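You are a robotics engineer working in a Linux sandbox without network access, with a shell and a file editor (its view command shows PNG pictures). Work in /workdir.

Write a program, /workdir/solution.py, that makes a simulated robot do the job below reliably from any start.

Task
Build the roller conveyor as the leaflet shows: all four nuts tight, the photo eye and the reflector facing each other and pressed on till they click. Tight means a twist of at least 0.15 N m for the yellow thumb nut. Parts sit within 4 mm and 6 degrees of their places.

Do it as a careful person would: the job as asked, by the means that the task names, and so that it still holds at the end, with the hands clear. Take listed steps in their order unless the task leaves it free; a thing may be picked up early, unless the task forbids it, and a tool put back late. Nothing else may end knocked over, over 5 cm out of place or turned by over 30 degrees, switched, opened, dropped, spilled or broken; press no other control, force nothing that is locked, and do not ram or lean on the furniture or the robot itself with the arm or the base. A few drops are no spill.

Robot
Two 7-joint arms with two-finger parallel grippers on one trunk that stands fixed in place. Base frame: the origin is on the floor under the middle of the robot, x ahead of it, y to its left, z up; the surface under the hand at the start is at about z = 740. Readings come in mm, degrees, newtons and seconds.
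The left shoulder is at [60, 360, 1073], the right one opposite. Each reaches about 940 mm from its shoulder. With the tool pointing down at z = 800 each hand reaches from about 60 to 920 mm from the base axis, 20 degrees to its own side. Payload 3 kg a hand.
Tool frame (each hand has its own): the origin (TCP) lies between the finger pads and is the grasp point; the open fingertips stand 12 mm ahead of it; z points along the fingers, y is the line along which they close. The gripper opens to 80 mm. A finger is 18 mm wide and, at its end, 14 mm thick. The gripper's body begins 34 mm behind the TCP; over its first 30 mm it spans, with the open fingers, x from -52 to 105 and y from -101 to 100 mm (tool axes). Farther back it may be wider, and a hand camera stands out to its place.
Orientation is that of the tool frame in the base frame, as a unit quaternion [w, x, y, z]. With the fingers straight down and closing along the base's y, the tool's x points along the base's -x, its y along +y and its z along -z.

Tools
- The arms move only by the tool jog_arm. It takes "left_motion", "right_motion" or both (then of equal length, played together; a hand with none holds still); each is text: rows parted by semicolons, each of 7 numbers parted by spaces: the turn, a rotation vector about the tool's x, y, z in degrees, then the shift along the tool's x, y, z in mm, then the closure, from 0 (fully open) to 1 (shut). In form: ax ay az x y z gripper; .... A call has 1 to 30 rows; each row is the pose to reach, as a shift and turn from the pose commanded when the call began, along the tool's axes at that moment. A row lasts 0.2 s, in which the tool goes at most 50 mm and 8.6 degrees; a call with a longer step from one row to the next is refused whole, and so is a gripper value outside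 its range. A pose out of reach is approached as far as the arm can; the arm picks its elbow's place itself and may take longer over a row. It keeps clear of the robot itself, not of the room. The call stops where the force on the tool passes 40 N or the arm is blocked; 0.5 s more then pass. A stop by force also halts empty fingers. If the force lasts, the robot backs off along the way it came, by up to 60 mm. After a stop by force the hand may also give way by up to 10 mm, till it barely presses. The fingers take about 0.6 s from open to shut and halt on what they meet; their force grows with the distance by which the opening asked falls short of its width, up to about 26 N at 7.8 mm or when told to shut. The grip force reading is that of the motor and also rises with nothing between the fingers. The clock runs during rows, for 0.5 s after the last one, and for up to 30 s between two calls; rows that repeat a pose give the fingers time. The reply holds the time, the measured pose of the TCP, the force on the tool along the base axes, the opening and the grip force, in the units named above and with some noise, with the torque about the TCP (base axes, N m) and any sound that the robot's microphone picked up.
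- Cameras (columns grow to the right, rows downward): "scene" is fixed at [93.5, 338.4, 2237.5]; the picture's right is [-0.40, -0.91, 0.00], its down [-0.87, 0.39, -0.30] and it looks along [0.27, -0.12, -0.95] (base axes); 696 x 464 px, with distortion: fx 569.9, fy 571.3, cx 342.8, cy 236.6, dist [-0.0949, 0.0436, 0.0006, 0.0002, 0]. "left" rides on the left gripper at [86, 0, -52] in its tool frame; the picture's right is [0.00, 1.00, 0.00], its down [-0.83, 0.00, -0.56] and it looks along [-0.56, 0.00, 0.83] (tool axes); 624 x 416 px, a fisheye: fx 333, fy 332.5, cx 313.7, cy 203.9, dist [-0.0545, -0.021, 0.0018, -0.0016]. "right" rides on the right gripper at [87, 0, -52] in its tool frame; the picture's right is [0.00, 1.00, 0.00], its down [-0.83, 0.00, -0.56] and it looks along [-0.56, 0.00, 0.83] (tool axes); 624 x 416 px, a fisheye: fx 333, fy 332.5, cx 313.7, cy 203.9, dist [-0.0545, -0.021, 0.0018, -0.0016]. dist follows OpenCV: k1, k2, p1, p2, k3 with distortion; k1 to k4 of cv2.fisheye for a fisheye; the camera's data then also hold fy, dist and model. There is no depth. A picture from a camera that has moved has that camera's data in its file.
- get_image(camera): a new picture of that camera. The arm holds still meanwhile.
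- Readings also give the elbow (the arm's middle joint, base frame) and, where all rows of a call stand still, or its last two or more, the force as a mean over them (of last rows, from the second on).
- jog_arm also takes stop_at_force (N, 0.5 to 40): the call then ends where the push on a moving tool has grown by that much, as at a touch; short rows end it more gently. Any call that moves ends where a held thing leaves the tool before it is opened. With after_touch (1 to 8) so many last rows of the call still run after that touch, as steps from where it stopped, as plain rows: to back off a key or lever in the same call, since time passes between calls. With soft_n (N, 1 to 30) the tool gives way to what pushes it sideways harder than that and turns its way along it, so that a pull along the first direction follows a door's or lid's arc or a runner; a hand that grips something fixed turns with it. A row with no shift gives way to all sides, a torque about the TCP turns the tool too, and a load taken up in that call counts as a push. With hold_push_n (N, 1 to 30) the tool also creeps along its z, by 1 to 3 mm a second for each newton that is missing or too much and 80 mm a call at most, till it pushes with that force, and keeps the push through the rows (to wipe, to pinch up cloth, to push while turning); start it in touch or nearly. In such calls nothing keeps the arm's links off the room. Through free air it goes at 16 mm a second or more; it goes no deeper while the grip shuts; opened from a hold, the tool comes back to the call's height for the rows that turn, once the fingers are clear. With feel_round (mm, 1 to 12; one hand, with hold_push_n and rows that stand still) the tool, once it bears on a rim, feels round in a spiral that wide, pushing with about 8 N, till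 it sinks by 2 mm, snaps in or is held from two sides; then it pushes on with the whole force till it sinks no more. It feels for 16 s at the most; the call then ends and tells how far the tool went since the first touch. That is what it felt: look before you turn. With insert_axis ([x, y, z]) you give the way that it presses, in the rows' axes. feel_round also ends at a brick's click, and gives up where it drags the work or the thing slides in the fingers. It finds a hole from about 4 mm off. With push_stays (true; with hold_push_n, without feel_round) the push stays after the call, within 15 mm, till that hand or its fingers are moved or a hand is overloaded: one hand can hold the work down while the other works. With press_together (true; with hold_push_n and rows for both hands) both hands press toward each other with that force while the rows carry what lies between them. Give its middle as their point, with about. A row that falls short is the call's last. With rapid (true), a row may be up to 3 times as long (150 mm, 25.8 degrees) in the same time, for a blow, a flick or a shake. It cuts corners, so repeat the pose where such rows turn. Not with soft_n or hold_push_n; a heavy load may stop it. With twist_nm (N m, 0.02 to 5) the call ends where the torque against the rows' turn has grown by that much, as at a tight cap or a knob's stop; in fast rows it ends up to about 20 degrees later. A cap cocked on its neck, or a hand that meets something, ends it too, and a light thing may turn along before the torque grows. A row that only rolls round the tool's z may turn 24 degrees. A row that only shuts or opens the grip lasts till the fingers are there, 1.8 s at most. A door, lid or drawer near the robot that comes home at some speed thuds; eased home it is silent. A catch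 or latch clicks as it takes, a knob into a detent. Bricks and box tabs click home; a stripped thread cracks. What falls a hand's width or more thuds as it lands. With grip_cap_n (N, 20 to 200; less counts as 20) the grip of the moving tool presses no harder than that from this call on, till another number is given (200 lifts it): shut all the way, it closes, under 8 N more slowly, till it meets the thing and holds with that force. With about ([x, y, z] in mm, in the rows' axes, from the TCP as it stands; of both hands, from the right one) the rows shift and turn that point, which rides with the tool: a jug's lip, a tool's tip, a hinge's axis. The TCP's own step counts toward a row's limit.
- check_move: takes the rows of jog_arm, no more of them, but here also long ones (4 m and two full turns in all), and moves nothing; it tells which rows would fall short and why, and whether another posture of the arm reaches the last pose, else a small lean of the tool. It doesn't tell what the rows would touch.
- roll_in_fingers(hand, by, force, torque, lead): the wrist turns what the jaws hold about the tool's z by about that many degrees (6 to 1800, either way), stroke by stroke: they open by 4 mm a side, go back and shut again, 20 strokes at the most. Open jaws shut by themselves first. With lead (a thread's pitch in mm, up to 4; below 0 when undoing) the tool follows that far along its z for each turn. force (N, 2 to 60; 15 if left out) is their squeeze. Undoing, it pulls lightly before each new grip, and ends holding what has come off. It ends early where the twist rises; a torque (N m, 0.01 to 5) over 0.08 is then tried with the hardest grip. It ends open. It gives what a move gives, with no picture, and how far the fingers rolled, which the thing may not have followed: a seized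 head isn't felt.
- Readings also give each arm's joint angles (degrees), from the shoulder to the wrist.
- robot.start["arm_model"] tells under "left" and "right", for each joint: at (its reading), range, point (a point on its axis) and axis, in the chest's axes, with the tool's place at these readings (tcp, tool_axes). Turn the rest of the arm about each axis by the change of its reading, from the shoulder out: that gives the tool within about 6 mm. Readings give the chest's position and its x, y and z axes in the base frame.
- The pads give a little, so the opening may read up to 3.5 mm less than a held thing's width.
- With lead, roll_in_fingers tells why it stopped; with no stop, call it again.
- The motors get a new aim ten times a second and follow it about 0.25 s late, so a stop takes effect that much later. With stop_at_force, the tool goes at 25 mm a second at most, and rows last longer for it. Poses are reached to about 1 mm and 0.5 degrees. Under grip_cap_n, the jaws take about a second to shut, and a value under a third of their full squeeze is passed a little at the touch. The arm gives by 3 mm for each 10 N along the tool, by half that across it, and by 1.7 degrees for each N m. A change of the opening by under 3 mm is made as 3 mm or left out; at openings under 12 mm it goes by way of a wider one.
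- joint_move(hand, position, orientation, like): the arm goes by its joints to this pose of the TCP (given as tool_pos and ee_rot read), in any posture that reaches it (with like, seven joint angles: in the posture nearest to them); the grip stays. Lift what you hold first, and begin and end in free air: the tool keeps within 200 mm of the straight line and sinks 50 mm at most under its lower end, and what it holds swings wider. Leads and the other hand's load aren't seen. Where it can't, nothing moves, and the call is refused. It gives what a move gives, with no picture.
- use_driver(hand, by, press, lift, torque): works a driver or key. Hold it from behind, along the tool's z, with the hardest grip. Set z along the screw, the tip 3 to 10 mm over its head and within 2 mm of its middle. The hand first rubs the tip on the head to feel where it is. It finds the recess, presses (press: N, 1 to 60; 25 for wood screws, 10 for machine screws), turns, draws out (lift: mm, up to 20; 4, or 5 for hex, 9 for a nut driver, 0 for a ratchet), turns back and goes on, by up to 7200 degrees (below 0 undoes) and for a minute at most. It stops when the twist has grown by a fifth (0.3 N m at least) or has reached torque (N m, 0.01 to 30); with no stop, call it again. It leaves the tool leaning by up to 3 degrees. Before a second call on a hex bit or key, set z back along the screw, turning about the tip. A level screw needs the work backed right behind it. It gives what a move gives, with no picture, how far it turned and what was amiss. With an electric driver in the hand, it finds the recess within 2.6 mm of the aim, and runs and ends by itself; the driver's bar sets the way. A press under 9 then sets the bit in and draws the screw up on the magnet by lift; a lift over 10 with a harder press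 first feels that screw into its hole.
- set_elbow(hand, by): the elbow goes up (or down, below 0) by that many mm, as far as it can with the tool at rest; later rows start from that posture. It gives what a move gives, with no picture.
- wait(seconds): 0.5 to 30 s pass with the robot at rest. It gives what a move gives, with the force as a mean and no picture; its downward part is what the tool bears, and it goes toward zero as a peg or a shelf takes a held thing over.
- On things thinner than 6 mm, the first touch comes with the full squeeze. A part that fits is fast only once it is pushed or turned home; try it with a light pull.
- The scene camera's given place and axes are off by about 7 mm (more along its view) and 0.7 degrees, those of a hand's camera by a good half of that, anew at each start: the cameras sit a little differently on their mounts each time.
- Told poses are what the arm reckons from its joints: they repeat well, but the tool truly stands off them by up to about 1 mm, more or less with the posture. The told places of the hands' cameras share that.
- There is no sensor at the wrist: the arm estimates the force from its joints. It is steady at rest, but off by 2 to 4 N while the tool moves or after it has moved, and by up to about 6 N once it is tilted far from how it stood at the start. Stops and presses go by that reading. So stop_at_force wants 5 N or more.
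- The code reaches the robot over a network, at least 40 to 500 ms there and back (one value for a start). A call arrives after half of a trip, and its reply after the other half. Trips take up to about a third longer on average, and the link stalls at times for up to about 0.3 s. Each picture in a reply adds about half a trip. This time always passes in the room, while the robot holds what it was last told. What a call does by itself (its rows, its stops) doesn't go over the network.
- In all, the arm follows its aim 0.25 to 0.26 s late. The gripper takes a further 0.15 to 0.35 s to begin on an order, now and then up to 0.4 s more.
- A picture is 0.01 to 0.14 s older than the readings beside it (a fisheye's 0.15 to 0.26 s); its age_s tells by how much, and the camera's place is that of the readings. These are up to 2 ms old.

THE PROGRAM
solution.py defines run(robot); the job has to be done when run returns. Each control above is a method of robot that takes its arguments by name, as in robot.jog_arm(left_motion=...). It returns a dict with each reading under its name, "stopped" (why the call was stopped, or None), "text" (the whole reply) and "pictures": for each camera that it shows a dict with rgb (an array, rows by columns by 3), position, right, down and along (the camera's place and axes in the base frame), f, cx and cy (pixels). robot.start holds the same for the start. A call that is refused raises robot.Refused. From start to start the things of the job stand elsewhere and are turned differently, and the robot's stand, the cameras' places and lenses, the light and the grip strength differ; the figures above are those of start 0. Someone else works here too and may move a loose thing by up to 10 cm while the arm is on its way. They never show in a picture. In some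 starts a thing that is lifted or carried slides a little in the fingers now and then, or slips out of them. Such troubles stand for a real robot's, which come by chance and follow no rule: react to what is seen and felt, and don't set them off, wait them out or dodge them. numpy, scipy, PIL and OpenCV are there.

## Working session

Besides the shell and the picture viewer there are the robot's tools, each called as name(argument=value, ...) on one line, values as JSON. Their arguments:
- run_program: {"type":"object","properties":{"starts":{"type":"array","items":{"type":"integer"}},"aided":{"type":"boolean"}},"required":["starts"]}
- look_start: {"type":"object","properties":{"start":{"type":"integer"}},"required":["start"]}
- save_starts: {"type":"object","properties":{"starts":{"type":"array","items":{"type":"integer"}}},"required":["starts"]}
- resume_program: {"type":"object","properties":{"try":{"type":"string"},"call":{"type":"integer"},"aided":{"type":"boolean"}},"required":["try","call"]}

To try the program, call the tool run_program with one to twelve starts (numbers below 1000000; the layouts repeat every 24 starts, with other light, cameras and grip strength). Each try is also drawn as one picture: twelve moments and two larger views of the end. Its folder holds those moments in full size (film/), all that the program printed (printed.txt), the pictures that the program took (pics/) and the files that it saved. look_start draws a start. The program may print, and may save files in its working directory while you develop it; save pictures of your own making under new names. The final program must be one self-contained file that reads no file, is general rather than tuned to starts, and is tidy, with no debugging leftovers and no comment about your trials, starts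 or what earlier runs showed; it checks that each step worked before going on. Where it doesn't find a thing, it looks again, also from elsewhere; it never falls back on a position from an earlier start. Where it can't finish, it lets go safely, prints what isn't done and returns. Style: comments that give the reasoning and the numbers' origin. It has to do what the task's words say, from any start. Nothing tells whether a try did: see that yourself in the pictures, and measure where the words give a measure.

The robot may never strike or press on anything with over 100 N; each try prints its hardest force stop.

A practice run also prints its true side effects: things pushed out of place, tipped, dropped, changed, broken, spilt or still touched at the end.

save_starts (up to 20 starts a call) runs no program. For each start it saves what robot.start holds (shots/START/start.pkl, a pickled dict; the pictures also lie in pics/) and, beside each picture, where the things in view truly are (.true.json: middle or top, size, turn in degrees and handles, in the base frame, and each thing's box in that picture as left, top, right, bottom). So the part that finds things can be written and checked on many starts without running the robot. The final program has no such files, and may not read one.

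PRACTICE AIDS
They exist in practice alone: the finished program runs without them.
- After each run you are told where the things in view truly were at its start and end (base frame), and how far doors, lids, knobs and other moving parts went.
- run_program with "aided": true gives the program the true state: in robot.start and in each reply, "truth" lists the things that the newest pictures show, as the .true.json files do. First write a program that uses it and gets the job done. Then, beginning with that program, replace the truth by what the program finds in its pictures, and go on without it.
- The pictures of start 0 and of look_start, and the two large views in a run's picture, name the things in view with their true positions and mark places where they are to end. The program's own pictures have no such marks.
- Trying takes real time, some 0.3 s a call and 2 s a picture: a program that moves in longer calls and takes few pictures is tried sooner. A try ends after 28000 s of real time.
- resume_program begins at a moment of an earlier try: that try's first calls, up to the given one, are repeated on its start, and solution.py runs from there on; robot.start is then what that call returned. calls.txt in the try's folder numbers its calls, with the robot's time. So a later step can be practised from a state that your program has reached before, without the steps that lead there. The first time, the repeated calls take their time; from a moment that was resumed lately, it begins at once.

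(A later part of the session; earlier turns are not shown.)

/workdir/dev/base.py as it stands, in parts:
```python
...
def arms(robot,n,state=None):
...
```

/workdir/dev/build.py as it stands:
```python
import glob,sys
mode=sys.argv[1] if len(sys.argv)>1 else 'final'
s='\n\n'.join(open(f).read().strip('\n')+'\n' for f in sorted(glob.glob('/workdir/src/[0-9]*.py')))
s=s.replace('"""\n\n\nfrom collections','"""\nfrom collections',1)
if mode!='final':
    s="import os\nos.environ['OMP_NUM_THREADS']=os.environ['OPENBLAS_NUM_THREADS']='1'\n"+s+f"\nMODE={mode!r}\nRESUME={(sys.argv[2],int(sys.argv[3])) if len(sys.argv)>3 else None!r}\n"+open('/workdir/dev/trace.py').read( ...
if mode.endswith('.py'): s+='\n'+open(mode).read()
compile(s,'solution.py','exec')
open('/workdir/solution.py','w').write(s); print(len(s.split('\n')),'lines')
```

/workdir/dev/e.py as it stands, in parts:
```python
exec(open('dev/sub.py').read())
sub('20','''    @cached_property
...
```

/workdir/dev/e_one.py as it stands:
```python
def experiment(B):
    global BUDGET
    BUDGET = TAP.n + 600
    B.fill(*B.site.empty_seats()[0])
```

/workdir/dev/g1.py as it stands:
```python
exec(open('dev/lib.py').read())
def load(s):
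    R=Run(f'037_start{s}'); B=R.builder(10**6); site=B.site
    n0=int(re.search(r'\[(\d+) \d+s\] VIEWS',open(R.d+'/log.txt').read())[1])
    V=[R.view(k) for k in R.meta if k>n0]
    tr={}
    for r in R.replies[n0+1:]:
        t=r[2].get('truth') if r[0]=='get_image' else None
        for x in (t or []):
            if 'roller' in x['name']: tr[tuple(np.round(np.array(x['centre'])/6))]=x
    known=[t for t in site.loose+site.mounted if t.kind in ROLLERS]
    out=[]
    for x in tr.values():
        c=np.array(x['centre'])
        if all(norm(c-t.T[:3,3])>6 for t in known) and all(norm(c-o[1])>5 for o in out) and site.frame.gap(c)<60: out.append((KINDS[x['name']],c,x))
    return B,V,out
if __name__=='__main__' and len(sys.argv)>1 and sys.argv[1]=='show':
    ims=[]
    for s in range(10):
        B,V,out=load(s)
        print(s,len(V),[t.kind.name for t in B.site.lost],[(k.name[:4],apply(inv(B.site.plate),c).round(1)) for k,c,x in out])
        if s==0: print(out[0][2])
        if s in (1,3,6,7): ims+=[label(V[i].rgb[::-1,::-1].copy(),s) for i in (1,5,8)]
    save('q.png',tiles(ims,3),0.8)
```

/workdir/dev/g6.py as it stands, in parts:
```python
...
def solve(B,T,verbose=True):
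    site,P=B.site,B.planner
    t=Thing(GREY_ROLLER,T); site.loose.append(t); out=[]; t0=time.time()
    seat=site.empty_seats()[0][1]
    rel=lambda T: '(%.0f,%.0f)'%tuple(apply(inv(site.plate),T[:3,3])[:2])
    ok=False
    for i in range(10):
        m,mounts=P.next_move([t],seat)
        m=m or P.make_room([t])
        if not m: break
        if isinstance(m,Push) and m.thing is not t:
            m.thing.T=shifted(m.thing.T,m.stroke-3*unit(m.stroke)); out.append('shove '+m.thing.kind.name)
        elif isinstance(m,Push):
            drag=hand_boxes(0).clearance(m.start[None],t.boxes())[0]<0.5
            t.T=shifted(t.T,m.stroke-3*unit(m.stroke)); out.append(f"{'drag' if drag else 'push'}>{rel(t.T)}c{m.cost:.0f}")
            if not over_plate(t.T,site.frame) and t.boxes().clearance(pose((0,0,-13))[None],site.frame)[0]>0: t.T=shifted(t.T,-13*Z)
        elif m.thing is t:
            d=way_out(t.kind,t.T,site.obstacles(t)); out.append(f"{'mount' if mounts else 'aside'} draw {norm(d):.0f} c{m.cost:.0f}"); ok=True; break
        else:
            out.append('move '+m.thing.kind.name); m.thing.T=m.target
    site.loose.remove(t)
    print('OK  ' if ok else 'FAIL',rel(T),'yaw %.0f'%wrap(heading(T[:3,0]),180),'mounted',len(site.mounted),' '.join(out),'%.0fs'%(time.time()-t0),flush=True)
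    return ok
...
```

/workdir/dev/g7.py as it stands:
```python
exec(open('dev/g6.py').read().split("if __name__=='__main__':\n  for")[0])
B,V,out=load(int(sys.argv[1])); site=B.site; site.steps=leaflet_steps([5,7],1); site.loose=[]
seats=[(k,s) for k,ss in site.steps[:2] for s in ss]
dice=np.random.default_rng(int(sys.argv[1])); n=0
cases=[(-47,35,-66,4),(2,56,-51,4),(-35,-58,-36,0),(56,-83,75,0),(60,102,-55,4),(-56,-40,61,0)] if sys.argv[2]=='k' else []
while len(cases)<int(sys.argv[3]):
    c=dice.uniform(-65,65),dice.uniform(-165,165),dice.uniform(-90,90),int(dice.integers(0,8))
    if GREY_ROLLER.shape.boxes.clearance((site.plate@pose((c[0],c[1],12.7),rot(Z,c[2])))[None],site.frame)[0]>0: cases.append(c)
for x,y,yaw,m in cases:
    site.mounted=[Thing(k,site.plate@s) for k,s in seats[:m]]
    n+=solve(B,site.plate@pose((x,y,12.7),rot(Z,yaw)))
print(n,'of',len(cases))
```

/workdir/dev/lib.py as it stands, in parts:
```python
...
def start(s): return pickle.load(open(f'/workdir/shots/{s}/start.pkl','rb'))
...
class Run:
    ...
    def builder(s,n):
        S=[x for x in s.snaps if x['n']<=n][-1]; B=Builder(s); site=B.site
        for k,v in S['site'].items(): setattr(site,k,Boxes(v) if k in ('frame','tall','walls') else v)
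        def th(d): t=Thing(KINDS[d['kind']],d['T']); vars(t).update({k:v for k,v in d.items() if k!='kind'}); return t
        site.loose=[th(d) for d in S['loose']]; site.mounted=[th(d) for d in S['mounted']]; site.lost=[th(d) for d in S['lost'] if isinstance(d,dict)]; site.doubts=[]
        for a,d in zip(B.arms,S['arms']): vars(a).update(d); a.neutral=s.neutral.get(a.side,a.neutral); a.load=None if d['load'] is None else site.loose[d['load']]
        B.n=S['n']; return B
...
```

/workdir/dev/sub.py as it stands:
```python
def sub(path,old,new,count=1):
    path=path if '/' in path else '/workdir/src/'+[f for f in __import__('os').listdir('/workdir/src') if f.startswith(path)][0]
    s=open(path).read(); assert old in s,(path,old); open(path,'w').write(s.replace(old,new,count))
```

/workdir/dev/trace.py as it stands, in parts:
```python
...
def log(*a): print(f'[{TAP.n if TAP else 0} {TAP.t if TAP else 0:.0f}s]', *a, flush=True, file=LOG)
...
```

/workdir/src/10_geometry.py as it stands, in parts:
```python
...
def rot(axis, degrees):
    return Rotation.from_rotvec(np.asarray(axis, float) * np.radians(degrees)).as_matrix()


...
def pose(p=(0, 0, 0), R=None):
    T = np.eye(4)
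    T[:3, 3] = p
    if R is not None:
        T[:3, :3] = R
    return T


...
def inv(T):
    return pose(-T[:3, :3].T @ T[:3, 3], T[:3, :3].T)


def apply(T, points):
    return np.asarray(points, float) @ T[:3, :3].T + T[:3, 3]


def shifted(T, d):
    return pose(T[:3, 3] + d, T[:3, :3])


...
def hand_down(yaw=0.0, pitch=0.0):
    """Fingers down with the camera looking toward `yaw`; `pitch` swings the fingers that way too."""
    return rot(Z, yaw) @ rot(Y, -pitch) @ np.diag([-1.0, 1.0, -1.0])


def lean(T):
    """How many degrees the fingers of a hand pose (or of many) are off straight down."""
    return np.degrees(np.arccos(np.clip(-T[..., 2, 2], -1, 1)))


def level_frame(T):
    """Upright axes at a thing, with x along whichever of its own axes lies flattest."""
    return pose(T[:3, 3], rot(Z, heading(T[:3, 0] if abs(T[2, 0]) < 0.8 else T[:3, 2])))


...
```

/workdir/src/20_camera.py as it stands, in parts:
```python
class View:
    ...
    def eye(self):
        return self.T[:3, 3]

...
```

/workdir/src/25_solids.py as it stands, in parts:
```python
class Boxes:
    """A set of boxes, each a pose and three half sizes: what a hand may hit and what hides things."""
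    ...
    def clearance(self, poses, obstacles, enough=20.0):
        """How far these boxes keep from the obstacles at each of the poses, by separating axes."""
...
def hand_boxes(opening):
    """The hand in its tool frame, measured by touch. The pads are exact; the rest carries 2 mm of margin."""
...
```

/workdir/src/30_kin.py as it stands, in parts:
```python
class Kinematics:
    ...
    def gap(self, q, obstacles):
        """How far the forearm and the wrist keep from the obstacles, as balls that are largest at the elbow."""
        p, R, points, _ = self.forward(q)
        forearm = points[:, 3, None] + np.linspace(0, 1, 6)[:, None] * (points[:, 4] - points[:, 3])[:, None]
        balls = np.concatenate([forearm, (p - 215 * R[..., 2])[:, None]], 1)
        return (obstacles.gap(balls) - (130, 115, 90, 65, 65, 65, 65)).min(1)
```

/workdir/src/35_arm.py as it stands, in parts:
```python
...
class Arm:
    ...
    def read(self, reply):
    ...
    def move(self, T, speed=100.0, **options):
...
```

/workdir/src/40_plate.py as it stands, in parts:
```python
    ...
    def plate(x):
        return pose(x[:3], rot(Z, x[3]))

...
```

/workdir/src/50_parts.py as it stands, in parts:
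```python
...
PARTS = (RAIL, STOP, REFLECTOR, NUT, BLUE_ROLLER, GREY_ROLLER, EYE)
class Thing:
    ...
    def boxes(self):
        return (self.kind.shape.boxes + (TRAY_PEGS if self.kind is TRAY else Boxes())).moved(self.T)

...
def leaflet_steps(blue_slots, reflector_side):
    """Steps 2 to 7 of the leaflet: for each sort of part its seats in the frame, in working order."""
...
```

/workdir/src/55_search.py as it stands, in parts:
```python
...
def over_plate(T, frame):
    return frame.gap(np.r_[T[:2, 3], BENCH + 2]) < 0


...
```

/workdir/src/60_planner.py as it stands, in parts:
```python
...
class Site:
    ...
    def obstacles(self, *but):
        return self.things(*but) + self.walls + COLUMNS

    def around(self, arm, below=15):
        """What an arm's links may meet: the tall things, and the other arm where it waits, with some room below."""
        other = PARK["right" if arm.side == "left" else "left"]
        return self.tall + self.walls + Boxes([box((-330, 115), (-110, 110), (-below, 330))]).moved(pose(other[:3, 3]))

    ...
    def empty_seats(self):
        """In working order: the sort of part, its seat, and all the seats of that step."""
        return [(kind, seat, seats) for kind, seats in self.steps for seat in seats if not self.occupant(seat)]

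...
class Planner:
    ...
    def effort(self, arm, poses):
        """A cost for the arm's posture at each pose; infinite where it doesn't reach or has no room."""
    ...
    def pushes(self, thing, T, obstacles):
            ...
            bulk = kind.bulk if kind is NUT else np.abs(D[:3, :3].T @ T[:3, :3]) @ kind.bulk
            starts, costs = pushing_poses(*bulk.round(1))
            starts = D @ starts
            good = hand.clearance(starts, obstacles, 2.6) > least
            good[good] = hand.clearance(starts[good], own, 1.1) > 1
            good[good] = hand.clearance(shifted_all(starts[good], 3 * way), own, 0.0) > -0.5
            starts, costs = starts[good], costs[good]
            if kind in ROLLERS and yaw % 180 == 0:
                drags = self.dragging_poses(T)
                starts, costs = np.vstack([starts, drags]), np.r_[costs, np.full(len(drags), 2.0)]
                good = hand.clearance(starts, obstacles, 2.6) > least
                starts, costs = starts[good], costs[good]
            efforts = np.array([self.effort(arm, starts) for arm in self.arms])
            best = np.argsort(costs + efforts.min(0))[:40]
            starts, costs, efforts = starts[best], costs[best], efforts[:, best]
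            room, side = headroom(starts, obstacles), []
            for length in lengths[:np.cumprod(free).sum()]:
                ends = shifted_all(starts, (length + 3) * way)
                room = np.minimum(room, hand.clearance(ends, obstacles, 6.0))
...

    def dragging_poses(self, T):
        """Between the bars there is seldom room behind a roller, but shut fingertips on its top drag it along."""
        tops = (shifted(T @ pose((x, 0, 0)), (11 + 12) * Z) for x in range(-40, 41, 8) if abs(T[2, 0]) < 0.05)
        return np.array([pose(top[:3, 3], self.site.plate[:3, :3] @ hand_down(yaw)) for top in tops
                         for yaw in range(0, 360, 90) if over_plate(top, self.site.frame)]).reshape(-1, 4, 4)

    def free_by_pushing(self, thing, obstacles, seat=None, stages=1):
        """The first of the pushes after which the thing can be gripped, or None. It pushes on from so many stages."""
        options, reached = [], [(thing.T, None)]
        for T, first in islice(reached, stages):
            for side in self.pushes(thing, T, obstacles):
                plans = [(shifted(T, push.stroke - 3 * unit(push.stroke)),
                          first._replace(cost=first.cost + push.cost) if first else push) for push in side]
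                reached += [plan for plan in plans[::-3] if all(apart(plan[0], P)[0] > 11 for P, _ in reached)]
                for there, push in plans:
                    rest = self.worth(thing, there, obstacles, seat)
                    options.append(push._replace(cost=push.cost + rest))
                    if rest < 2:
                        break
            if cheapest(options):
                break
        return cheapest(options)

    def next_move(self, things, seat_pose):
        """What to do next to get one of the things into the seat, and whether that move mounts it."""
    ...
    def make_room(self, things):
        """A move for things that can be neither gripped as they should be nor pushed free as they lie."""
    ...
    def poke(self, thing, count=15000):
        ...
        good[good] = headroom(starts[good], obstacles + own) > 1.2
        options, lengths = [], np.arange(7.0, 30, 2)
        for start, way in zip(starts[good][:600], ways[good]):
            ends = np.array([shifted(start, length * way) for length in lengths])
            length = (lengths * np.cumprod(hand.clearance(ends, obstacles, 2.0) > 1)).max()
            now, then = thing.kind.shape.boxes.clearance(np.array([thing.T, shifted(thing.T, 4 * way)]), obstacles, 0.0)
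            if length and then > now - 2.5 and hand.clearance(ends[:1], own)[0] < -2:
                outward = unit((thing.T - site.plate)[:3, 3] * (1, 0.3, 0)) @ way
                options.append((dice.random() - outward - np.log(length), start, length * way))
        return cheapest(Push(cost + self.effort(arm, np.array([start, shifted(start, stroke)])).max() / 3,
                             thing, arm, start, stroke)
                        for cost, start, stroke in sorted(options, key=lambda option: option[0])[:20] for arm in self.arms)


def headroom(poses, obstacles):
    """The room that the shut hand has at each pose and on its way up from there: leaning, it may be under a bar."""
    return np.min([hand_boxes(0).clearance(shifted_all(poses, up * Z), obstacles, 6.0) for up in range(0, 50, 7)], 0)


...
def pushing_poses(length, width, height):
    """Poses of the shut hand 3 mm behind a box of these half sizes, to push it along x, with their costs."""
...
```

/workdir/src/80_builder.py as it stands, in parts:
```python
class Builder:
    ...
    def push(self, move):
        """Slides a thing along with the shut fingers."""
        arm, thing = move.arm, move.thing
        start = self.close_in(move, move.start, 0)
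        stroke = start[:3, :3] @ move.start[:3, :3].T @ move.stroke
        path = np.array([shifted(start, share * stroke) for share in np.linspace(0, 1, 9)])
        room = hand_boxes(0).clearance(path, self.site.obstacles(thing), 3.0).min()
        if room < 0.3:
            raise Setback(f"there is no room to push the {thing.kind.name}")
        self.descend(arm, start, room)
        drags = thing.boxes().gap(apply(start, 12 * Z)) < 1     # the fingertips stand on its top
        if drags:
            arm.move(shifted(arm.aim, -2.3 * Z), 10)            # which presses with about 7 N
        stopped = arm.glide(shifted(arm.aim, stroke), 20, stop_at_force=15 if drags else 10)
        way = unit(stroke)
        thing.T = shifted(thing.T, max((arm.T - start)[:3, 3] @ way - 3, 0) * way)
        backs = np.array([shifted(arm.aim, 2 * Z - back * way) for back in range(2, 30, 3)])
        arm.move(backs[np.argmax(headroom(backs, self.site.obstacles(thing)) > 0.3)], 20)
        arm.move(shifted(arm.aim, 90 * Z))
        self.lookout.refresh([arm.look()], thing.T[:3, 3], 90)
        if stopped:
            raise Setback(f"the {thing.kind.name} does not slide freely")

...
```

```bash
cd /workdir; cat > /tmp/e1.py <<'E'
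exec(open('dev/sub.py').read())
sub('60','''        """Between the bars there is seldom room behind a roller, but shut fingertips on its top drag it along."""
        tops = (shifted(T @ pose((x, 0, 0)), (11 + 12) * Z) for x in range(-40, 41, 8) if abs(T[2, 0]) < 0.05)
        return np.array([pose(top[:3, 3], self.site.plate[:3, :3] @ hand_down(yaw)) for top in tops
                         for yaw in range(0, 360, 90) if over_plate(top, self.site.frame)]).reshape(-1, 4, 4)
''','''        """Between the bars there is seldom room behind a roller, but shut fingertips on its top drag it along.

        If it lies under a bar, the edge of the 18 mm wide tips on its shoulder will do. Returns poses and costs."""
        poses, costs = [], []
        for x, aside, yaw in product(range(-40, 41, 8), (0, -7, 7, -13, 13, -15, 15), range(0, 360, 90)):
            R, D = self.site.plate[:3, :3] @ hand_down(yaw), level_frame(T)
            off_top = max(abs(aside) - 9, 0)
            top = apply(D, (x, aside, x * T[2, 0] + np.sqrt(11 ** 2 - off_top ** 2) + 12))
            if abs(T[2, 0]) < 0.05 and over_plate(pose(top), self.site.frame) and (not off_top or abs(R[:, 0] @ D[:3, 1]) > 0.7):
                poses.append(pose(top, R))
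                costs.append(2 + abs(aside) / 5)
        return np.reshape(poses, (-1, 4, 4)), costs
''')
sub('60','''                drags = self.dragging_poses(T)
                starts, costs = np.vstack([starts, drags]), np.r_[costs, np.full(len(drags), 2.0)]
''','''                starts, costs = map(np.concatenate, zip((starts, costs), self.dragging_poses(T)))
''')
sub('60','dice.random() - outward - np.log(length)','dice.random() - 1.5 * outward - np.log(length)')
sub('80','''thing.boxes().gap(apply(start, 12 * Z)) < 1     # the fingertips stand on its top''','''thing.boxes().gap(apply(start, 12 * Z)) < 5     # the fingertips stand on its top''')
E
python /tmp/e1.py; sed -i 's/drag=hand_boxes(0).clearance(m.start\[None\],t.boxes())\[0\]<0.5/drag=t.boxes().gap(apply(m.start,12*Z))<5/' dev/g6.py; cat > dev/h6.py <<'E'
exec(open('dev/lib.py').read())
exec(open('dev/g6.py').read().split("# planner on rollers lying on the plate")[1].split("if __name__")[0])
R=Run('040_start66'); B=R.builder(351); site=B.site; P=B.planner; site.steps=leaflet_steps([5,7],1)
t=[t for t in site.loose if over_plate(t.T,site.frame)][0]
t0=time.time(); m,mounts=P.next_move([t],site.empty_seats()[0][1]); m=m or P.make_room([t]); print(m and (apply(inv(site.plate)@m.start,12*Z),m.stroke,m.cost),time.time()-t0)
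site.loose.remove(t); solve(B,t.T)
for x,y,yaw in ((54,108,69),(-57,47,64),(48,44,56),(52,76,90),(55,76,90),(-52,76,85),(-33,89,-52),(1,129,49),(75,70,90),(-70,70,90),(30,80,90)):
    solve(B,site.plate@pose((x,y,12.7),rot(Z,yaw)))
# how near the tip's middle comes to the part in ordinary pushes
for k in PARTS:
    for b in {tuple(k.bulk),tuple(k.bulk[[1,0,2]]),tuple(k.bulk[[2,1,0]]),tuple(k.bulk[[0,2,1]])}:
        S,c=pushing_poses(*np.round(b,1))
        if len(S): print(k.name,np.round(b),Boxes([(np.eye(4),np.array(b))]).gap(S[:,:3,3]+12*S[:,:3,2]).min().round(1),end='; ')
E
OMP_NUM_THREADS=1 timeout 400 python dev/h6.py
```

```text
None 0.7231287956237793
FAIL (49,49) yaw 76 mounted 4  1s
OK   (54,108) yaw 69 mounted 4 drag>(83,183)c8 mount draw 0 c2 2s
OK   (-57,47) yaw 64 mounted 4 drag>(-41,79)c12 drag>(3,169)c6 mount draw 0 c2 11s
FAIL (48,44) yaw 56 mounted 4  1s
FAIL (52,76) yaw 90 mounted 4  1s
FAIL (55,76) yaw 90 mounted 4  1s
FAIL (-52,76) yaw 85 mounted 4 move thumb nut move thumb nut move guide rail shove guide rail move guide rail 13s
OK   (-33,89) yaw -52 mounted 4 drag>(-55,117)c9 drag>(-86,157)c5 mount draw 21 c2 11s
OK   (1,129) yaw 49 mounted 4 drag>(17,147)c9 drag>(32,165)c11 aside draw 0 c3 6s
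OK   (75,70) yaw 90 mounted 4 drag>(75,170)c7 mount draw 0 c2 1s
OK   (-70,70) yaw 90 mounted 4 drag>(-70,170)c7 mount draw 0 c1 2s
OK   (30,80) yaw 90 mounted 4 drag>(30,180)c6 mount draw 0 c1 3s
guide rail [148.   8.   7.] 1.3; guide rail [148.   7.   8.] 1.3; guide rail [  7. 148.   8.] 1.3; end stop [45. 24. 10.] 1.3; end stop [45. 10. 24.] 1.3; end stop [10. 45. 24.] 9.9; reflector [21. 12. 12.] 1.3; reflector [12. 12. 21.] 9.9; reflector [12. 12. 21.] 9.9; reflector [12. 21. 12.] 1.3; thumb nut [12. 12.  8.] 1.3; thumb nut [ 8. 12. 12.] 3.0; thumb nut [12.  8. 12.] 1.3; blue roller [11. 43. 11.] 1.3; blue roller [43. 11. 11.] 1.3; grey roller [11. 43. 11.] 1.3; grey roller [43. 11. 11.] 1.3; photo eye [21. 12. 16.] 1.3; photo eye [12. 16. 21.] 9.9; photo eye [16. 21. 12.] 1.3; photo eye [16. 12. 21.] 9.9; 
```

```bash
cd /workdir; cat > /tmp/e1.py <<'E'
exec(open('dev/sub.py').read())
s=open('src/60_planner.py').read()
a=s.index('    def dragging_poses('); b=s.index('    def free_by_pushing')
s=s[:a]+'''    def dragging_poses(self, T):
        """Between the bars there is seldom room behind a roller, but shut fingertips on its top drag it along.

        Where it lies under a bar, their edge on its shoulder will do: so many degrees off the top, and leaning so many.
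        Returns the hand's poses and their costs."""
        poses, costs, side = [], [], level_frame(T)[:3, 1]
        spots = apply(T, np.arange(-40, 41, 8)[:, None] * X) if abs(T[2, 0]) < 0.05 else []
        for spot, yaw in product([p for p in spots if over_plate(pose(p), self.site.frame)], range(0, 360, 90)):
            R = self.site.plate[:3, :3] @ hand_down(yaw)
            poses.append(pose(spot + (11 + 12) * Z, R))
            costs.append(2.0)
            for way, (off, leaning) in product((side, -side), ((0, 0), (15, 15), (30, 15), (30, 30))):
                if abs(R[:, 0] @ way) > 0.7:
                    edge = spot + rot(np.cross(Z, way), off) @ Z * 11
                    across = R[:, 0] * np.sign(R[:, 0] @ way)
                    poses.append(pose(edge, rot(np.cross(Z, across), leaning)) @ pose(9 * across + 12 * Z, R))
                    costs.append(3 + off / 15)
        return np.reshape(poses, (-1, 4, 4)), costs

'''+s[b:]
open('src/60_planner.py','w').write(s)
sub('80','''thing.boxes().gap(apply(start, 12 * Z)) < 5     # the fingertips stand on its top''','''hand_boxes(0).clearance(start[None], thing.boxes())[0] < 0.5        # the fingertips stand on it''')
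sub('80','''            arm.move(shifted(arm.aim, -2.3 * Z), 10)            # which presses with about 7 N''','''            arm.move(shifted(arm.aim, -2.3 * Z), 10)        # which presses with about 7 N''')
E
python /tmp/e1.py; sed -i 's/drag=t.boxes().gap(apply(m.start,12\*Z))<5/drag=hand_boxes(0).clearance(m.start[None],t.boxes())[0]<0.5/' dev/g6.py; sed -i '/^# how near/,$d' dev/h6.py; OMP_NUM_THREADS=1 timeout 400 python dev/h6.py
```

```text
None 0.7411000728607178
FAIL (49,49) yaw 76 mounted 4  1s
OK   (54,108) yaw 69 mounted 4 drag>(83,183)c7 mount draw 0 c2 2s
FAIL (-57,47) yaw 64 mounted 4 move thumb nut move guide rail shove guide rail move guide rail 9s
FAIL (48,44) yaw 56 mounted 4  1s
FAIL (52,76) yaw 90 mounted 4  1s
FAIL (55,76) yaw 90 mounted 4  1s
FAIL (-52,76) yaw 85 mounted 4 move thumb nut 5s
OK   (-33,89) yaw -52 mounted 4 drag>(-82,152)c8 mount draw 36 c2 3s
OK   (1,129) yaw 49 mounted 4 drag>(34,167)c12 aside draw 0 c3 2s
OK   (75,70) yaw 90 mounted 4 drag>(75,170)c7 mount draw 0 c2 1s
OK   (-70,70) yaw 90 mounted 4 drag>(-70,170)c6 mount draw 0 c1 2s
OK   (30,80) yaw 90 mounted 4 drag>(30,180)c6 mount draw 0 c1 3s
```

```bash
cd /workdir; cat > dev/h7.py <<'E'
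exec(open('dev/lib.py').read())
R=Run('040_start66'); B=R.builder(351); site=B.site; P=B.planner; site.steps=leaflet_steps([5,7],1)
t=[t for t in site.loose if over_plate(t.T,site.frame)][0]; obs=site.obstacles(t); T=t.T
way=T[:3,0]
print(t.kind.shape.boxes.clearance(np.array([shifted(T,l*way) for l in (0,12,24,36,50,65,80,100,120)]),obs,1.0))
S,c=P.dragging_poses(T); hand=hand_boxes(0)
r=hand.clearance(S,obs,6.0); h=headroom(S,obs)
for i in np.argsort(-r)[:8]:
    print(apply(inv(site.plate)@S[i],12*Z),'lean %.0f'%lean(S[i]),S[i][:3,0],c[i],r[i].round(1),h[i].round(1),[P.effort(a,S[i][None]) for a in B.arms], [round(Boxes([b]).clearance(S[i][None],obs)[0],1) for b in hand.items])
E
OMP_NUM_THREADS=1 python dev/h7.py
```

```text
[0.07 1.   1.   1.   1.   1.   1.   1.   1.  ]
[70.12 78.96 17.7 ] lean 30 [ 0.87 -0.   -0.5 ] 5.0 6.0 4.3 [array([inf]), array([inf])] [np.float64(8.0), np.float64(9.7), np.float64(20.0), np.float64(20.0), np.float64(20.0), np.float64(6.7), np.float64(7.0), np.float64(12.1), np.float64(15.1), np.float64(7.0), np.float64(12.1), np.float64(15.1)]
[72.98 86.72 19.87] lean 15 [-0.97  0.    0.26] 5.0 6.0 6.0 [array([inf]), array([inf])] [np.float64(9.2), np.float64(13.4), np.float64(20.0), np.float64(20.0), np.float64(20.0), np.float64(20.0), np.float64(7.8), np.float64(9.3), np.float64(10.8), np.float64(7.8), np.float64(9.3), np.float64(10.8)]
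[72.98 86.72 19.87] lean 15 [ 0.97 -0.   -0.26] 5.0 6.0 6.0 [array([inf]), array([inf])] [np.float64(9.2), np.float64(13.4), np.float64(20.0), np.float64(20.0), np.float64(20.0), np.float64(20.0), np.float64(7.8), np.float64(9.3), np.float64(10.8), np.float64(7.8), np.float64(9.3), np.float64(10.8)]
[72.08 86.72 17.7 ] lean 30 [-0.87  0.    0.5 ] 5.0 6.0 6.0 [array([inf]), array([inf])] [np.float64(15.7), np.float64(15.7), np.float64(20.0), np.float64(20.0), np.float64(20.0), np.float64(20.0), np.float64(8.7), np.float64(14.1), np.float64(17.1), np.float64(8.7), np.float64(14.1), np.float64(17.1)]
[70.12 78.96 17.7 ] lean 30 [-0.87  0.    0.5 ] 5.0 6.0 4.3 [array([inf]), array([inf])] [np.float64(8.0), np.float64(9.7), np.float64(20.0), np.float64(20.0), np.float64(20.0), np.float64(20.0), np.float64(7.0), np.float64(12.1), np.float64(15.1), np.float64(7.0), np.float64(12.1), np.float64(15.1)]
[71.01 78.96 19.87] lean 15 [-0.97  0.    0.26] 5.0 5.9 4.3 [array([inf]), array([inf])] [np.float64(7.2), np.float64(11.5), np.float64(20.0), np.float64(20.0), np.float64(20.0), np.float64(20.0), np.float64(5.9), np.float64(7.3), np.float64(8.9), np.float64(5.9), np.float64(7.3), np.float64(8.9)]
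[71.01 78.96 19.87] lean 15 [ 0.97 -0.   -0.26] 5.0 5.9 4.3 [array([inf]), array([inf])] [np.float64(7.2), np.float64(11.5), np.float64(20.0), np.float64(20.0), np.float64(20.0), np.float64(20.0), np.float64(5.9), np.float64(7.3), np.float64(8.9), np.float64(5.9), np.float64(7.3), np.float64(8.9)]
[70.41 87.37 20.97] lean 15 [-0.97  0.    0.26] 4.0 5.0 3.7 [array([inf]), array([inf])] [np.float64(6.6), np.float64(13.8), np.float64(20.0), np.float64(20.0), np.float64(20.0), np.float64(20.0), np.float64(5.0), np.float64(6.7), np.float64(8.3), np.float64(5.0), np.float64(6.7), np.float64(8.3)]
```

```bash
cd /workdir; cat > /tmp/e1.py <<'E'
exec(open('dev/sub.py').read())
sub('60','((0, 0), (15, 15), (30, 15), (30, 30))','((0, 0), (20, 0), (32, 0), (32, 7), (15, 15), (30, 15), (30, 30))')
E
python /tmp/e1.py; cat >> dev/h7.py <<'E'
print()
for i in np.flatnonzero(h>1):
    a=B.arms[0]; q,ok=a.kin.solve(S[i][None]); 
    print(apply(inv(site.plate)@S[i],12*Z),'lean %.0f'%lean(S[i]),S[i][:3,0],c[i],h[i].round(1),ok,a.kin.gap(q,site.around(a,360)),[P.effort(a,S[i][None]) for a in B.arms])
E
OMP_NUM_THREADS=1 python dev/h7.py | tail -n +10 | cut -c1-200| head -40;  OMP_NUM_THREADS=1 timeout 400 python dev/h6.py; sed -n '/def gap/,$p' src/30_kin.py
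```

```text
[71.57 78.88 20.91] lean 7 [-0.99  0.    0.12] 5.133333333333333 1.2 [False] [162.25] [array([inf]), array([inf])]
[68.44 79.62 20.97] lean 15 [-0.97  0.    0.26] 4.0 1.7 [False] [157.67] [array([inf]), array([inf])]
[71.01 78.96 19.87] lean 15 [-0.97  0.    0.26] 5.0 4.3 [False] [157.33] [array([inf]), array([inf])]
[70.12 78.96 17.7 ] lean 30 [-0.87  0.    0.5 ] 5.0 4.3 [False] [147.56] [array([inf]), array([inf])]
[71.57 78.88 20.91] lean 7 [ 0.99 -0.   -0.12] 5.133333333333333 1.2 [False] [162.32] [array([inf]), array([inf])]
[68.44 79.62 20.97] lean 15 [ 0.97 -0.   -0.26] 4.0 1.7 [False] [157.74] [array([inf]), array([inf])]
[71.01 78.96 19.87] lean 15 [ 0.97 -0.   -0.26] 5.0 4.3 [False] [157.4] [array([inf]), array([inf])]
[70.12 78.96 17.7 ] lean 30 [ 0.87 -0.   -0.5 ] 5.0 4.3 [False] [147.63] [array([inf]), array([inf])]
[73.54 86.64 20.91] lean 7 [-0.99  0.    0.12] 5.133333333333333 3.1 [False] [159.09] [array([inf]), array([inf])]
[70.41 87.37 20.97] lean 15 [-0.97  0.    0.26] 4.0 3.7 [False] [154.74] [array([inf]), array([inf])]
[72.98 86.72 19.87] lean 15 [-0.97  0.    0.26] 5.0 6.0 [False] [154.41] [array([inf]), array([inf])]
[72.08 86.72 17.7 ] lean 30 [-0.87  0.    0.5 ] 5.0 6.0 [False] [145.04] [array([inf]), array([inf])]
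[73.54 86.64 20.91] lean 7 [ 0.99 -0.   -0.12] 5.133333333333333 3.1 [False] [159.15] [array([inf]), array([inf])]
[70.41 87.37 20.97] lean 15 [ 0.97 -0.   -0.26] 4.0 3.7 [False] [154.8] [array([inf]), array([inf])]
[72.98 86.72 19.87] lean 15 [ 0.97 -0.   -0.26] 5.0 6.0 [False] [154.47] [array([inf]), array([inf])]
[72.08 86.72 17.7 ] lean 30 [ 0.87 -0.   -0.5 ] 5.0 4.5 [False] [145.1] [array([inf]), array([inf])]
None 0.8711836338043213
FAIL (49,49) yaw 76 mounted 4  1s
OK   (54,108) yaw 69 mounted 4 drag>(83,183)c7 mount draw 0 c2 2s
OK   (-57,47) yaw 64 mounted 4 drag>(-41,79)c12 drag>(3,169)c6 mount draw 0 c2 11s
FAIL (48,44) yaw 56 mounted 4  1s
FAIL (52,76) yaw 90 mounted 4  1s
FAIL (55,76) yaw 90 mounted 4  1s
FAIL (-52,76) yaw 85 mounted 4 move thumb nut move thumb nut move guide rail shove guide rail move guide rail 24s
OK   (-33,89) yaw -52 mounted 4 drag>(-82,152)c8 mount draw 36 c2 3s
OK   (1,129) yaw 49 mounted 4 drag>(34,167)c12 aside draw 0 c3 2s
OK   (75,70) yaw 90 mounted 4 drag>(75,170)c7 mount draw 0 c2 1s
OK   (-70,70) yaw 90 mounted 4 drag>(-70,170)c6 mount draw 0 c1 2s
OK   (30,80) yaw 90 mounted 4 drag>(30,180)c6 mount draw 0 c1 3s
    def gap(self, q, obstacles):
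        """How far the forearm and the wrist keep from the obstacles, as balls that are largest at the elbow."""
        p, R, points, _ = self.forward(q)
        forearm = points[:, 3, None] + np.linspace(0, 1, 6)[:, None] * (points[:, 4] - points[:, 3])[:, None]
        balls = np.concatenate([forearm, (p - 215 * R[..., 2])[:, None]], 1)
        return (obstacles.gap(balls) - (130, 115, 90, 65, 65, 65, 65)).min(1)
```

```bash
cd /workdir; cat > /tmp/e1.py <<'E'
exec(open('dev/sub.py').read())
s=open('src/60_planner.py').read()
a=s.index('    def dragging_poses('); b=s.index('    def free_by_pushing')
s=s[:a]+'''    def dragging_poses(self, T):
        """Between the bars there is seldom room behind a roller, but shut fingertips on its top drag it along.

        Where it lies under a bar, their edge on its shoulder will do. Returns the hand's poses and their costs."""
        poses, costs, side = [], [], level_frame(T)[:3, 1]
        spots = [p for p in apply(T, np.arange(-40, 41, 8)[:, None] * X) if over_plate(pose(p), self.site.frame)]
        for yaw, skew in product(range(0, 360, 90), (0, -6, 6)) if spots and abs(T[2, 0]) < 0.05 else ():
            R = self.site.plate[:3, :3] @ hand_down(yaw + skew)
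            touches = [(pose((11 + 12) * Z, R), 0)]
            for across, (off_top, leaning) in product((R[:, 0], -R[:, 0]), ((0, 0), (20, 0), (35, 0), (15, 15), (35, 15))):
                if abs(across @ side) > 0.7:
                    edge = 11 * rot(np.cross(Z, side) * np.sign(across @ side), off_top) @ Z
                    hand = pose(edge, rot(np.cross(Z, across), leaning)) @ pose(9 * across + 12 * Z, R)
                    touches.append((hand, 1 + off_top / 15))
            poses += [shifted(hand, spot) for hand, _ in touches for spot in spots]
            costs += [2 + cost + abs(skew) / 12 for _, cost in touches for _ in spots]
        return np.reshape(poses, (-1, 4, 4)), costs

'''+s[b:]
open('src/60_planner.py','w').write(s)
E
python /tmp/e1.py; OMP_NUM_THREADS=1 python dev/h7.py | tail -n +10 | grep True| cut -c1-200| head -20;  OMP_NUM_THREADS=1 timeout 400 python dev/h6.py
```

```text
[74.02 85.58 21.69] lean 0 [-0.99  0.11  0.  ] 5.833333333333334 2.3 [ True] [163.63] [array([0.73]), array([inf])]
[74.02 85.58 21.69] lean 0 [ 0.99 -0.11  0.  ] 5.833333333333334 2.3 [ True] [163.63] [array([0.85]), array([inf])]
(array([74.02, 85.58, 21.69]), array([ 36.77, 143.36,   0.  ]), np.float64(12.364332642872519)) 1.9825587272644043
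OK   (49,49) yaw 76 mounted 4 drag>(85,190)c10 mount draw 0 c1 2s
OK   (54,108) yaw 69 mounted 4 drag>(83,183)c7 mount draw 0 c2 3s
OK   (-57,47) yaw 64 mounted 4 drag>(-35,92)c10 drag>(9,182)c5 mount draw 0 c2 12s
FAIL (48,44) yaw 56 mounted 4  1s
FAIL (52,76) yaw 90 mounted 4  1s
FAIL (55,76) yaw 90 mounted 4  1s
FAIL (-52,76) yaw 85 mounted 4 move thumb nut move thumb nut move guide rail shove guide rail move guide rail 20s
OK   (-33,89) yaw -52 mounted 4 drag>(-48,108)c7 drag>(-88,159)c5 mount draw 21 c2 12s
OK   (1,129) yaw 49 mounted 4 drag>(17,147)c9 drag>(32,165)c11 aside draw 0 c3 7s
OK   (75,70) yaw 90 mounted 4 drag>(75,170)c7 mount draw 0 c2 1s
OK   (-70,70) yaw 90 mounted 4 drag>(-70,170)c6 mount draw 0 c1 2s
OK   (30,80) yaw 90 mounted 4 drag>(30,180)c6 mount draw 0 c1 3s
```

```bash
cd /workdir; sed -i 's/TAP.n + 600/TAP.n + 260/' dev/e_one.py; python dev/build.py dev/e_one.py 040_start66 351
```

```text
2526 lines
```

resume_program(try="040_start66", call=351)

```text
start 66: the program ran to its end; ended at 1097 s after 260 calls; force stops 0; side effects: none; picture: runs/042_start66/film.png
truly, at the start (base frame, mm): grey roller middle [748.0, 413.0, 751.0], turned -104.0 degrees; grey roller middle [785.0, -310.0, 758.0], turned 91.0 degrees; grey roller middle [808.0, 186.0, 753.0], turned 167.0 degrees; grey roller middle [530.0, 324.0, 751.0], turned 115.0 degrees; grey roller middle [532.0, -345.0, 751.0], turned -167.0 degrees; blue roller middle [745.0, 291.0, 759.0], turned -90.0 degrees; grey roller middle [873.0, -475.0, 751.0], turned 68.0 degrees; blue roller middle [716.0, -418.0, 751.0], turned -33.0 degrees; white guide rail middle [521.0, -75.0, 748.0], turned -92.0 degrees; white guide rail middle [575.0, -75.0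, 748.0], turned 96.0 degrees; red end stop middle [633.0, -293.0, 764.0], turned -81.0 degrees; yellow thumb nut middle [584.0, 122.0, 748.0], turned -7.0 degrees; yellow thumb nut middle [611.0, 189.0, 748.0], turned 163.0 degrees; yellow thumb nut middle [505.0, 164.0, 748.0], turned -29.0 degrees; yellow thumb nut middle [474.0, -21.0, 748.0], turned -20.0 degrees; black photo eye middle [757.0, -556.0, 752.0], turned 102.0 degrees
truly, at the end (base frame, mm): grey roller middle [716.0, -47.0, 802.0], turned -90.0 degrees; grey roller middle [785.0, -310.0, 758.0], turned 91.0 degrees; grey roller middle [866.0, 256.0, 751.0], turned -90.0 degrees; grey roller middle [768.0, 8.0, 764.0], turned -10.0 degrees; grey roller middle [715.0, -123.0, 802.0], turned 90.0 degrees; blue roller middle [715.0, -162.0, 802.0], turned 90.0 degrees; grey roller middle [873.0, -475.0, 751.0], turned 68.0 degrees; blue roller middle [716.0, -84.0, 802.0], turned -90.0 degrees; white guide rail middle [521.0, -75.0, 748.0], turned -92.0 degrees; white guide rail middle [575.0, -75.0, 748.0], turned 96.0 degrees; red end stop middle [633.0, -293.0, 764.0], turned -81.0 degrees; yellow thumb nut middle [584.0, 122.0, 748.0], turned -7.0 degrees; yellow thumb nut middle [611.0, 189.0, 748.0], turned 163.0 degrees; yellow thumb nut middle [505.0, 164.0, 748.0], turned -29.0 degrees; yellow thumb nut middle [474.0, -21.0, 748.0], turned -20.0 degrees; black photo eye middle [757.0, -556.0, 752.0], turned 102.0 degrees
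mounted 4 setbacks 1 [] |                      ^^^^^^^^^^^^^^^^^^^^^^^^^^^^^^^^^^^^^^^ | RuntimeError: call budget spent | [612 1097s] end cpu 66
```

```bash
cd /workdir; cut -c1-220 runs/042_start66/log.txt | head -70
```

```text
[351 623s] PUSH left grey roller (764,3,764) [ 36.77 143.36   0.  ] lean 0 cost 12.4 cpu 3
[369 658s]   gone grey roller (799,143,764)
[376 669s]   missing {'grey roller': 1} cpu 4
[379 674s]   missing {'grey roller': 1} cpu 5
[382 679s]   missing {'grey roller': 1} cpu 5
[385 684s]   missing {'grey roller': 1} cpu 6
[388 688s]   missing {'grey roller': 1} cpu 7
[400 704s]   missing {'grey roller': 1} cpu 9
[400 704s]   missing {'grey roller': 1} cpu 13
[400 704s]   missing {'grey roller': 1} cpu 16
[412 735s]   rejected grey roller (769,83,764) 0.00
[412 735s]   missing {'grey roller': 1} cpu 20
[421 752s]   rejected grey roller (768,86,764) 0.00
[421 752s]   missing {'grey roller': 1} cpu 23
[440 781s]   missing {'grey roller': 1} cpu 25
[440 781s]   missing {'grey roller': 1} cpu 25
[440 781s]   missing {'grey roller': 1} cpu 26
[440 781s]   missing {'grey roller': 1} cpu 26
[450 800s]   found grey roller (760,3,764) -103 up [-0. -0.  1.] 0.82 checked
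[450 800s]   missing {} cpu 29
[450 800s] PUSH left grey roller (760,3,764) [ 9.   -0.03  0.  ] lean 21 cost -3.5 cpu 36
[468 838s] PUSH left grey roller (766,3,764) [ 32.66 144.35   0.  ] lean 0 cost 12.1 cpu 38
[473 849s]   refit grey roller (766,3,764) [-3.43  0.26  0.07] 0.2
Trying again: there is no room to push the grey roller
[487 870s]   missing {'grey roller': 1} cpu 40
[491 878s]   missing {'grey roller': 1} cpu 41
[494 883s]   missing {'grey roller': 1} cpu 41
[497 888s]   missing {'grey roller': 1} cpu 42
[503 901s]   missing {'grey roller': 1} cpu 43
[515 918s]   missing {'grey roller': 1} cpu 44
[515 918s]   missing {'grey roller': 1} cpu 44
[515 918s]   missing {'grey roller': 1} cpu 44
[528 943s]   rejected grey roller (766,85,755) 0.51
[528 943s]   missing {'grey roller': 1} cpu 48
[540 966s]   rejected grey roller (768,89,764) 0.00
[550 985s]   found grey roller (762,2,764) -103 up [-0.  0.  1.] 0.79 checked
[550 985s]   missing {} cpu 54
[550 985s] PUSH left grey roller (762,2,764) [ 9.   -0.03  0.  ] lean 15 cost -3.3 cpu 60
[567 1020s] PUSH left grey roller (767,1,764) [ 35.86 143.59   0.  ] lean 0 cost 13.1 cpu 62
[572 1031s]   refit grey roller (767,1,764) [-1.83  1.33 -0.01] 2.8
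[585 1055s]   gone grey roller (808,142,764)
[592 1066s]   missing {'grey roller': 1} cpu 63
[595 1071s]   missing {'grey roller': 1} cpu 64
[598 1076s]   missing {'grey roller': 1} cpu 64
[601 1080s]   missing {'grey roller': 1} cpu 65
[604 1085s]   missing {'grey roller': 1} cpu 66
Traceback (most recent call last):
  File "solution.py", line 2516, in run
    else: experiment(B)
          ~~~~~~~~~~^^^
  File "solution.py", line 2525, in experiment
    B.fill(*B.site.empty_seats()[0])
    ~~~~~~^^^^^^^^^^^^^^^^^^^^^^^^^^
  File "solution.py", line 2490, in fill
    try: _fill(self, *a)
         ~~~~~^^^^^^^^^^
  File "solution.py", line 2318, in fill
    self.recover()
    ~~~~~~~~~~~~^^
  File "solution.py", line 2433, in g
    r = f(*a, **k)
  File "solution.py", line 2288, in recover
    self.lookout.search()
    ~~~~~~~~~~~~~~~~~~~^^
  File "solution.py", line 1987, in search
    self.search_frame()
    ~~~~~~~~~~~~~~~~~^^
  File "solution.py", line 1996, in search_frame
    views += self.look_at(apply(site.plate, point), (), 260, facing)
             ~~~~~~~~~~~~^^^^^^^^^^^^^^^^^^^^^^^^^^^^^^^^^^^^^^^^^^^
```

```bash
cd /workdir; cat > /tmp/e1.py <<'E'
exec(open('dev/sub.py').read())
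s=open('src/60_planner.py').read()
a=s.index('    def dragging_poses('); b=s.index('    def free_by_pushing')
s=s[:a]+'''    def dragging_poses(self, T):
        """Between the bars there is seldom room behind a roller, but shut fingertips on its top drag it along.

        Beside a bar they may stand 8 mm off the top, as they are 18 mm wide. Returns the poses and their costs."""
        poses, costs = [], []
        for x, aside, yaw, skew in product(range(-40, 41, 8), (0, -8, 8), range(0, 360, 90), (0, -6, 6)):
            top = apply(T, (x, 0, 0)) + aside * level_frame(T)[:3, 1] + (11 + 12) * Z
            if abs(T[2, 0]) < 0.05 and over_plate(pose(top), self.site.frame):
                poses.append(pose(top, self.site.plate[:3, :3] @ hand_down(yaw + skew)))
                costs.append(2 + abs(aside) / 8 + abs(skew) / 12)
        return np.reshape(poses, (-1, 4, 4)), costs

'''+s[b:]
open('src/60_planner.py','w').write(s)
sub('60','''        poses, costs = [], []
        for x, aside, yaw, skew in product(range(-40, 41, 8), (0, -8, 8), range(0, 360, 90), (0, -6, 6)):
            top = apply(T, (x, 0, 0)) + aside * level_frame(T)[:3, 1] + (11 + 12) * Z
            if abs(T[2, 0]) < 0.05 and over_plate(pose(top), self.site.frame):
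                poses.append(pose(top, self.site.plate[:3, :3] @ hand_down(yaw + skew)))
                costs.append(2 + abs(aside) / 8 + abs(skew) / 12)
''','''        poses, costs = [], []
        for x, aside in product(range(-40, 41, 8), (0, -8, 8)):
            top = apply(T, (x, 0, 0)) + aside * level_frame(T)[:3, 1] + (11 + 12) * Z
            if abs(T[2, 0]) < 0.05 and over_plate(pose(top), self.site.frame):
                for yaw, skew in product(range(0, 360, 90), (0, -6, 6)):
                    poses.append(pose(top, self.site.plate[:3, :3] @ hand_down(yaw + skew)))
                    costs.append(2 + abs(aside) / 8 + abs(skew) / 12)
''')
E
python /tmp/e1.py; sed -i 's/^for x,y,yaw in ((54,108,69)/for x,y,yaw in ((56,46,71),(53,47,71),(51,47,74),(54,108,69)/' dev/h6.py; (OMP_NUM_THREADS=1 timeout 200 python dev/g7.py 2 r 24 > /tmp/g7b.txt 2>&1 &); OMP_NUM_THREADS=1 timeout 400 python dev/h6.py; sleep 45; cat /tmp/g7b.txt
```

```text
None 0.5903384685516357
FAIL (49,49) yaw 76 mounted 4  1s
OK   (56,46) yaw 71 mounted 4 drag>(95,159)c8 mount draw 0 c2 2s
OK   (53,47) yaw 71 mounted 4 drag>(92,160)c8 mount draw 0 c2 2s
FAIL (51,47) yaw 74 mounted 4  1s
FAIL (54,108) yaw 69 mounted 4  1s
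FAIL (-57,47) yaw 64 mounted 4 move thumb nut move guide rail shove guide rail move guide rail 8s
FAIL (48,44) yaw 56 mounted 4  1s
FAIL (52,76) yaw 90 mounted 4  1s
FAIL (55,76) yaw 90 mounted 4  1s
FAIL (-52,76) yaw 85 mounted 4 move thumb nut 2s
OK   (-33,89) yaw -52 mounted 4 drag>(-48,108)c8 drag>(-88,159)c6 mount draw 21 c2 10s
OK   (1,129) yaw 49 mounted 4 drag>(17,147)c9 drag>(32,165)c11 aside draw 0 c3 6s
OK   (75,70) yaw 90 mounted 4 drag>(75,170)c7 mount draw 0 c2 1s
OK   (-70,70) yaw 90 mounted 4 drag>(-70,170)c6 mount draw 0 c1 2s
OK   (30,80) yaw 90 mounted 4 drag>(30,180)c6 mount draw 0 c1 3s
FAIL (-31,-66) yaw 56 mounted 3  1s
OK   (13,75) yaw -56 mounted 0 push>(33,89)c13 drag>(20,109)c10 push>(30,115)c7 drag>(-15,182)c6 mount draw 0 c2 20s
OK   (-58,-74) yaw 28 mounted 2 aside draw 66 c4 1s
FAIL (-10,44) yaw 84 mounted 6  1s
FAIL (-14,-103) yaw -28 mounted 5  1s
OK   (1,129) yaw 49 mounted 7 drag>(17,147)c12 drag>(49,185)c7 mount draw 0 c1 6s
FAIL (23,115) yaw 26 mounted 7  1s
OK   (-8,129) yaw 20 mounted 6 push>(-12,141)c14 drag>(-46,128)c15 aside draw 81 c6 6s
FAIL (3,-94) yaw -72 mounted 2  1s
OK   (-60,67) yaw -8 mounted 2 aside draw 66 c4 1s
OK   (12,88) yaw -17 mounted 2 drag>(-23,98)c8 drag>(-57,108)c10 aside draw 66 c4 11s
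OK   (-43,-105) yaw 19 mounted 1 aside draw 81 c7 1s
```

```bash
cd /workdir; pkill -f g7.py; cp -r src src_bak_0210; awk 'length>125{print FILENAME": "FNR": "length}' src/*.py; python dev/build.py full
```

```text
2516 lines
```

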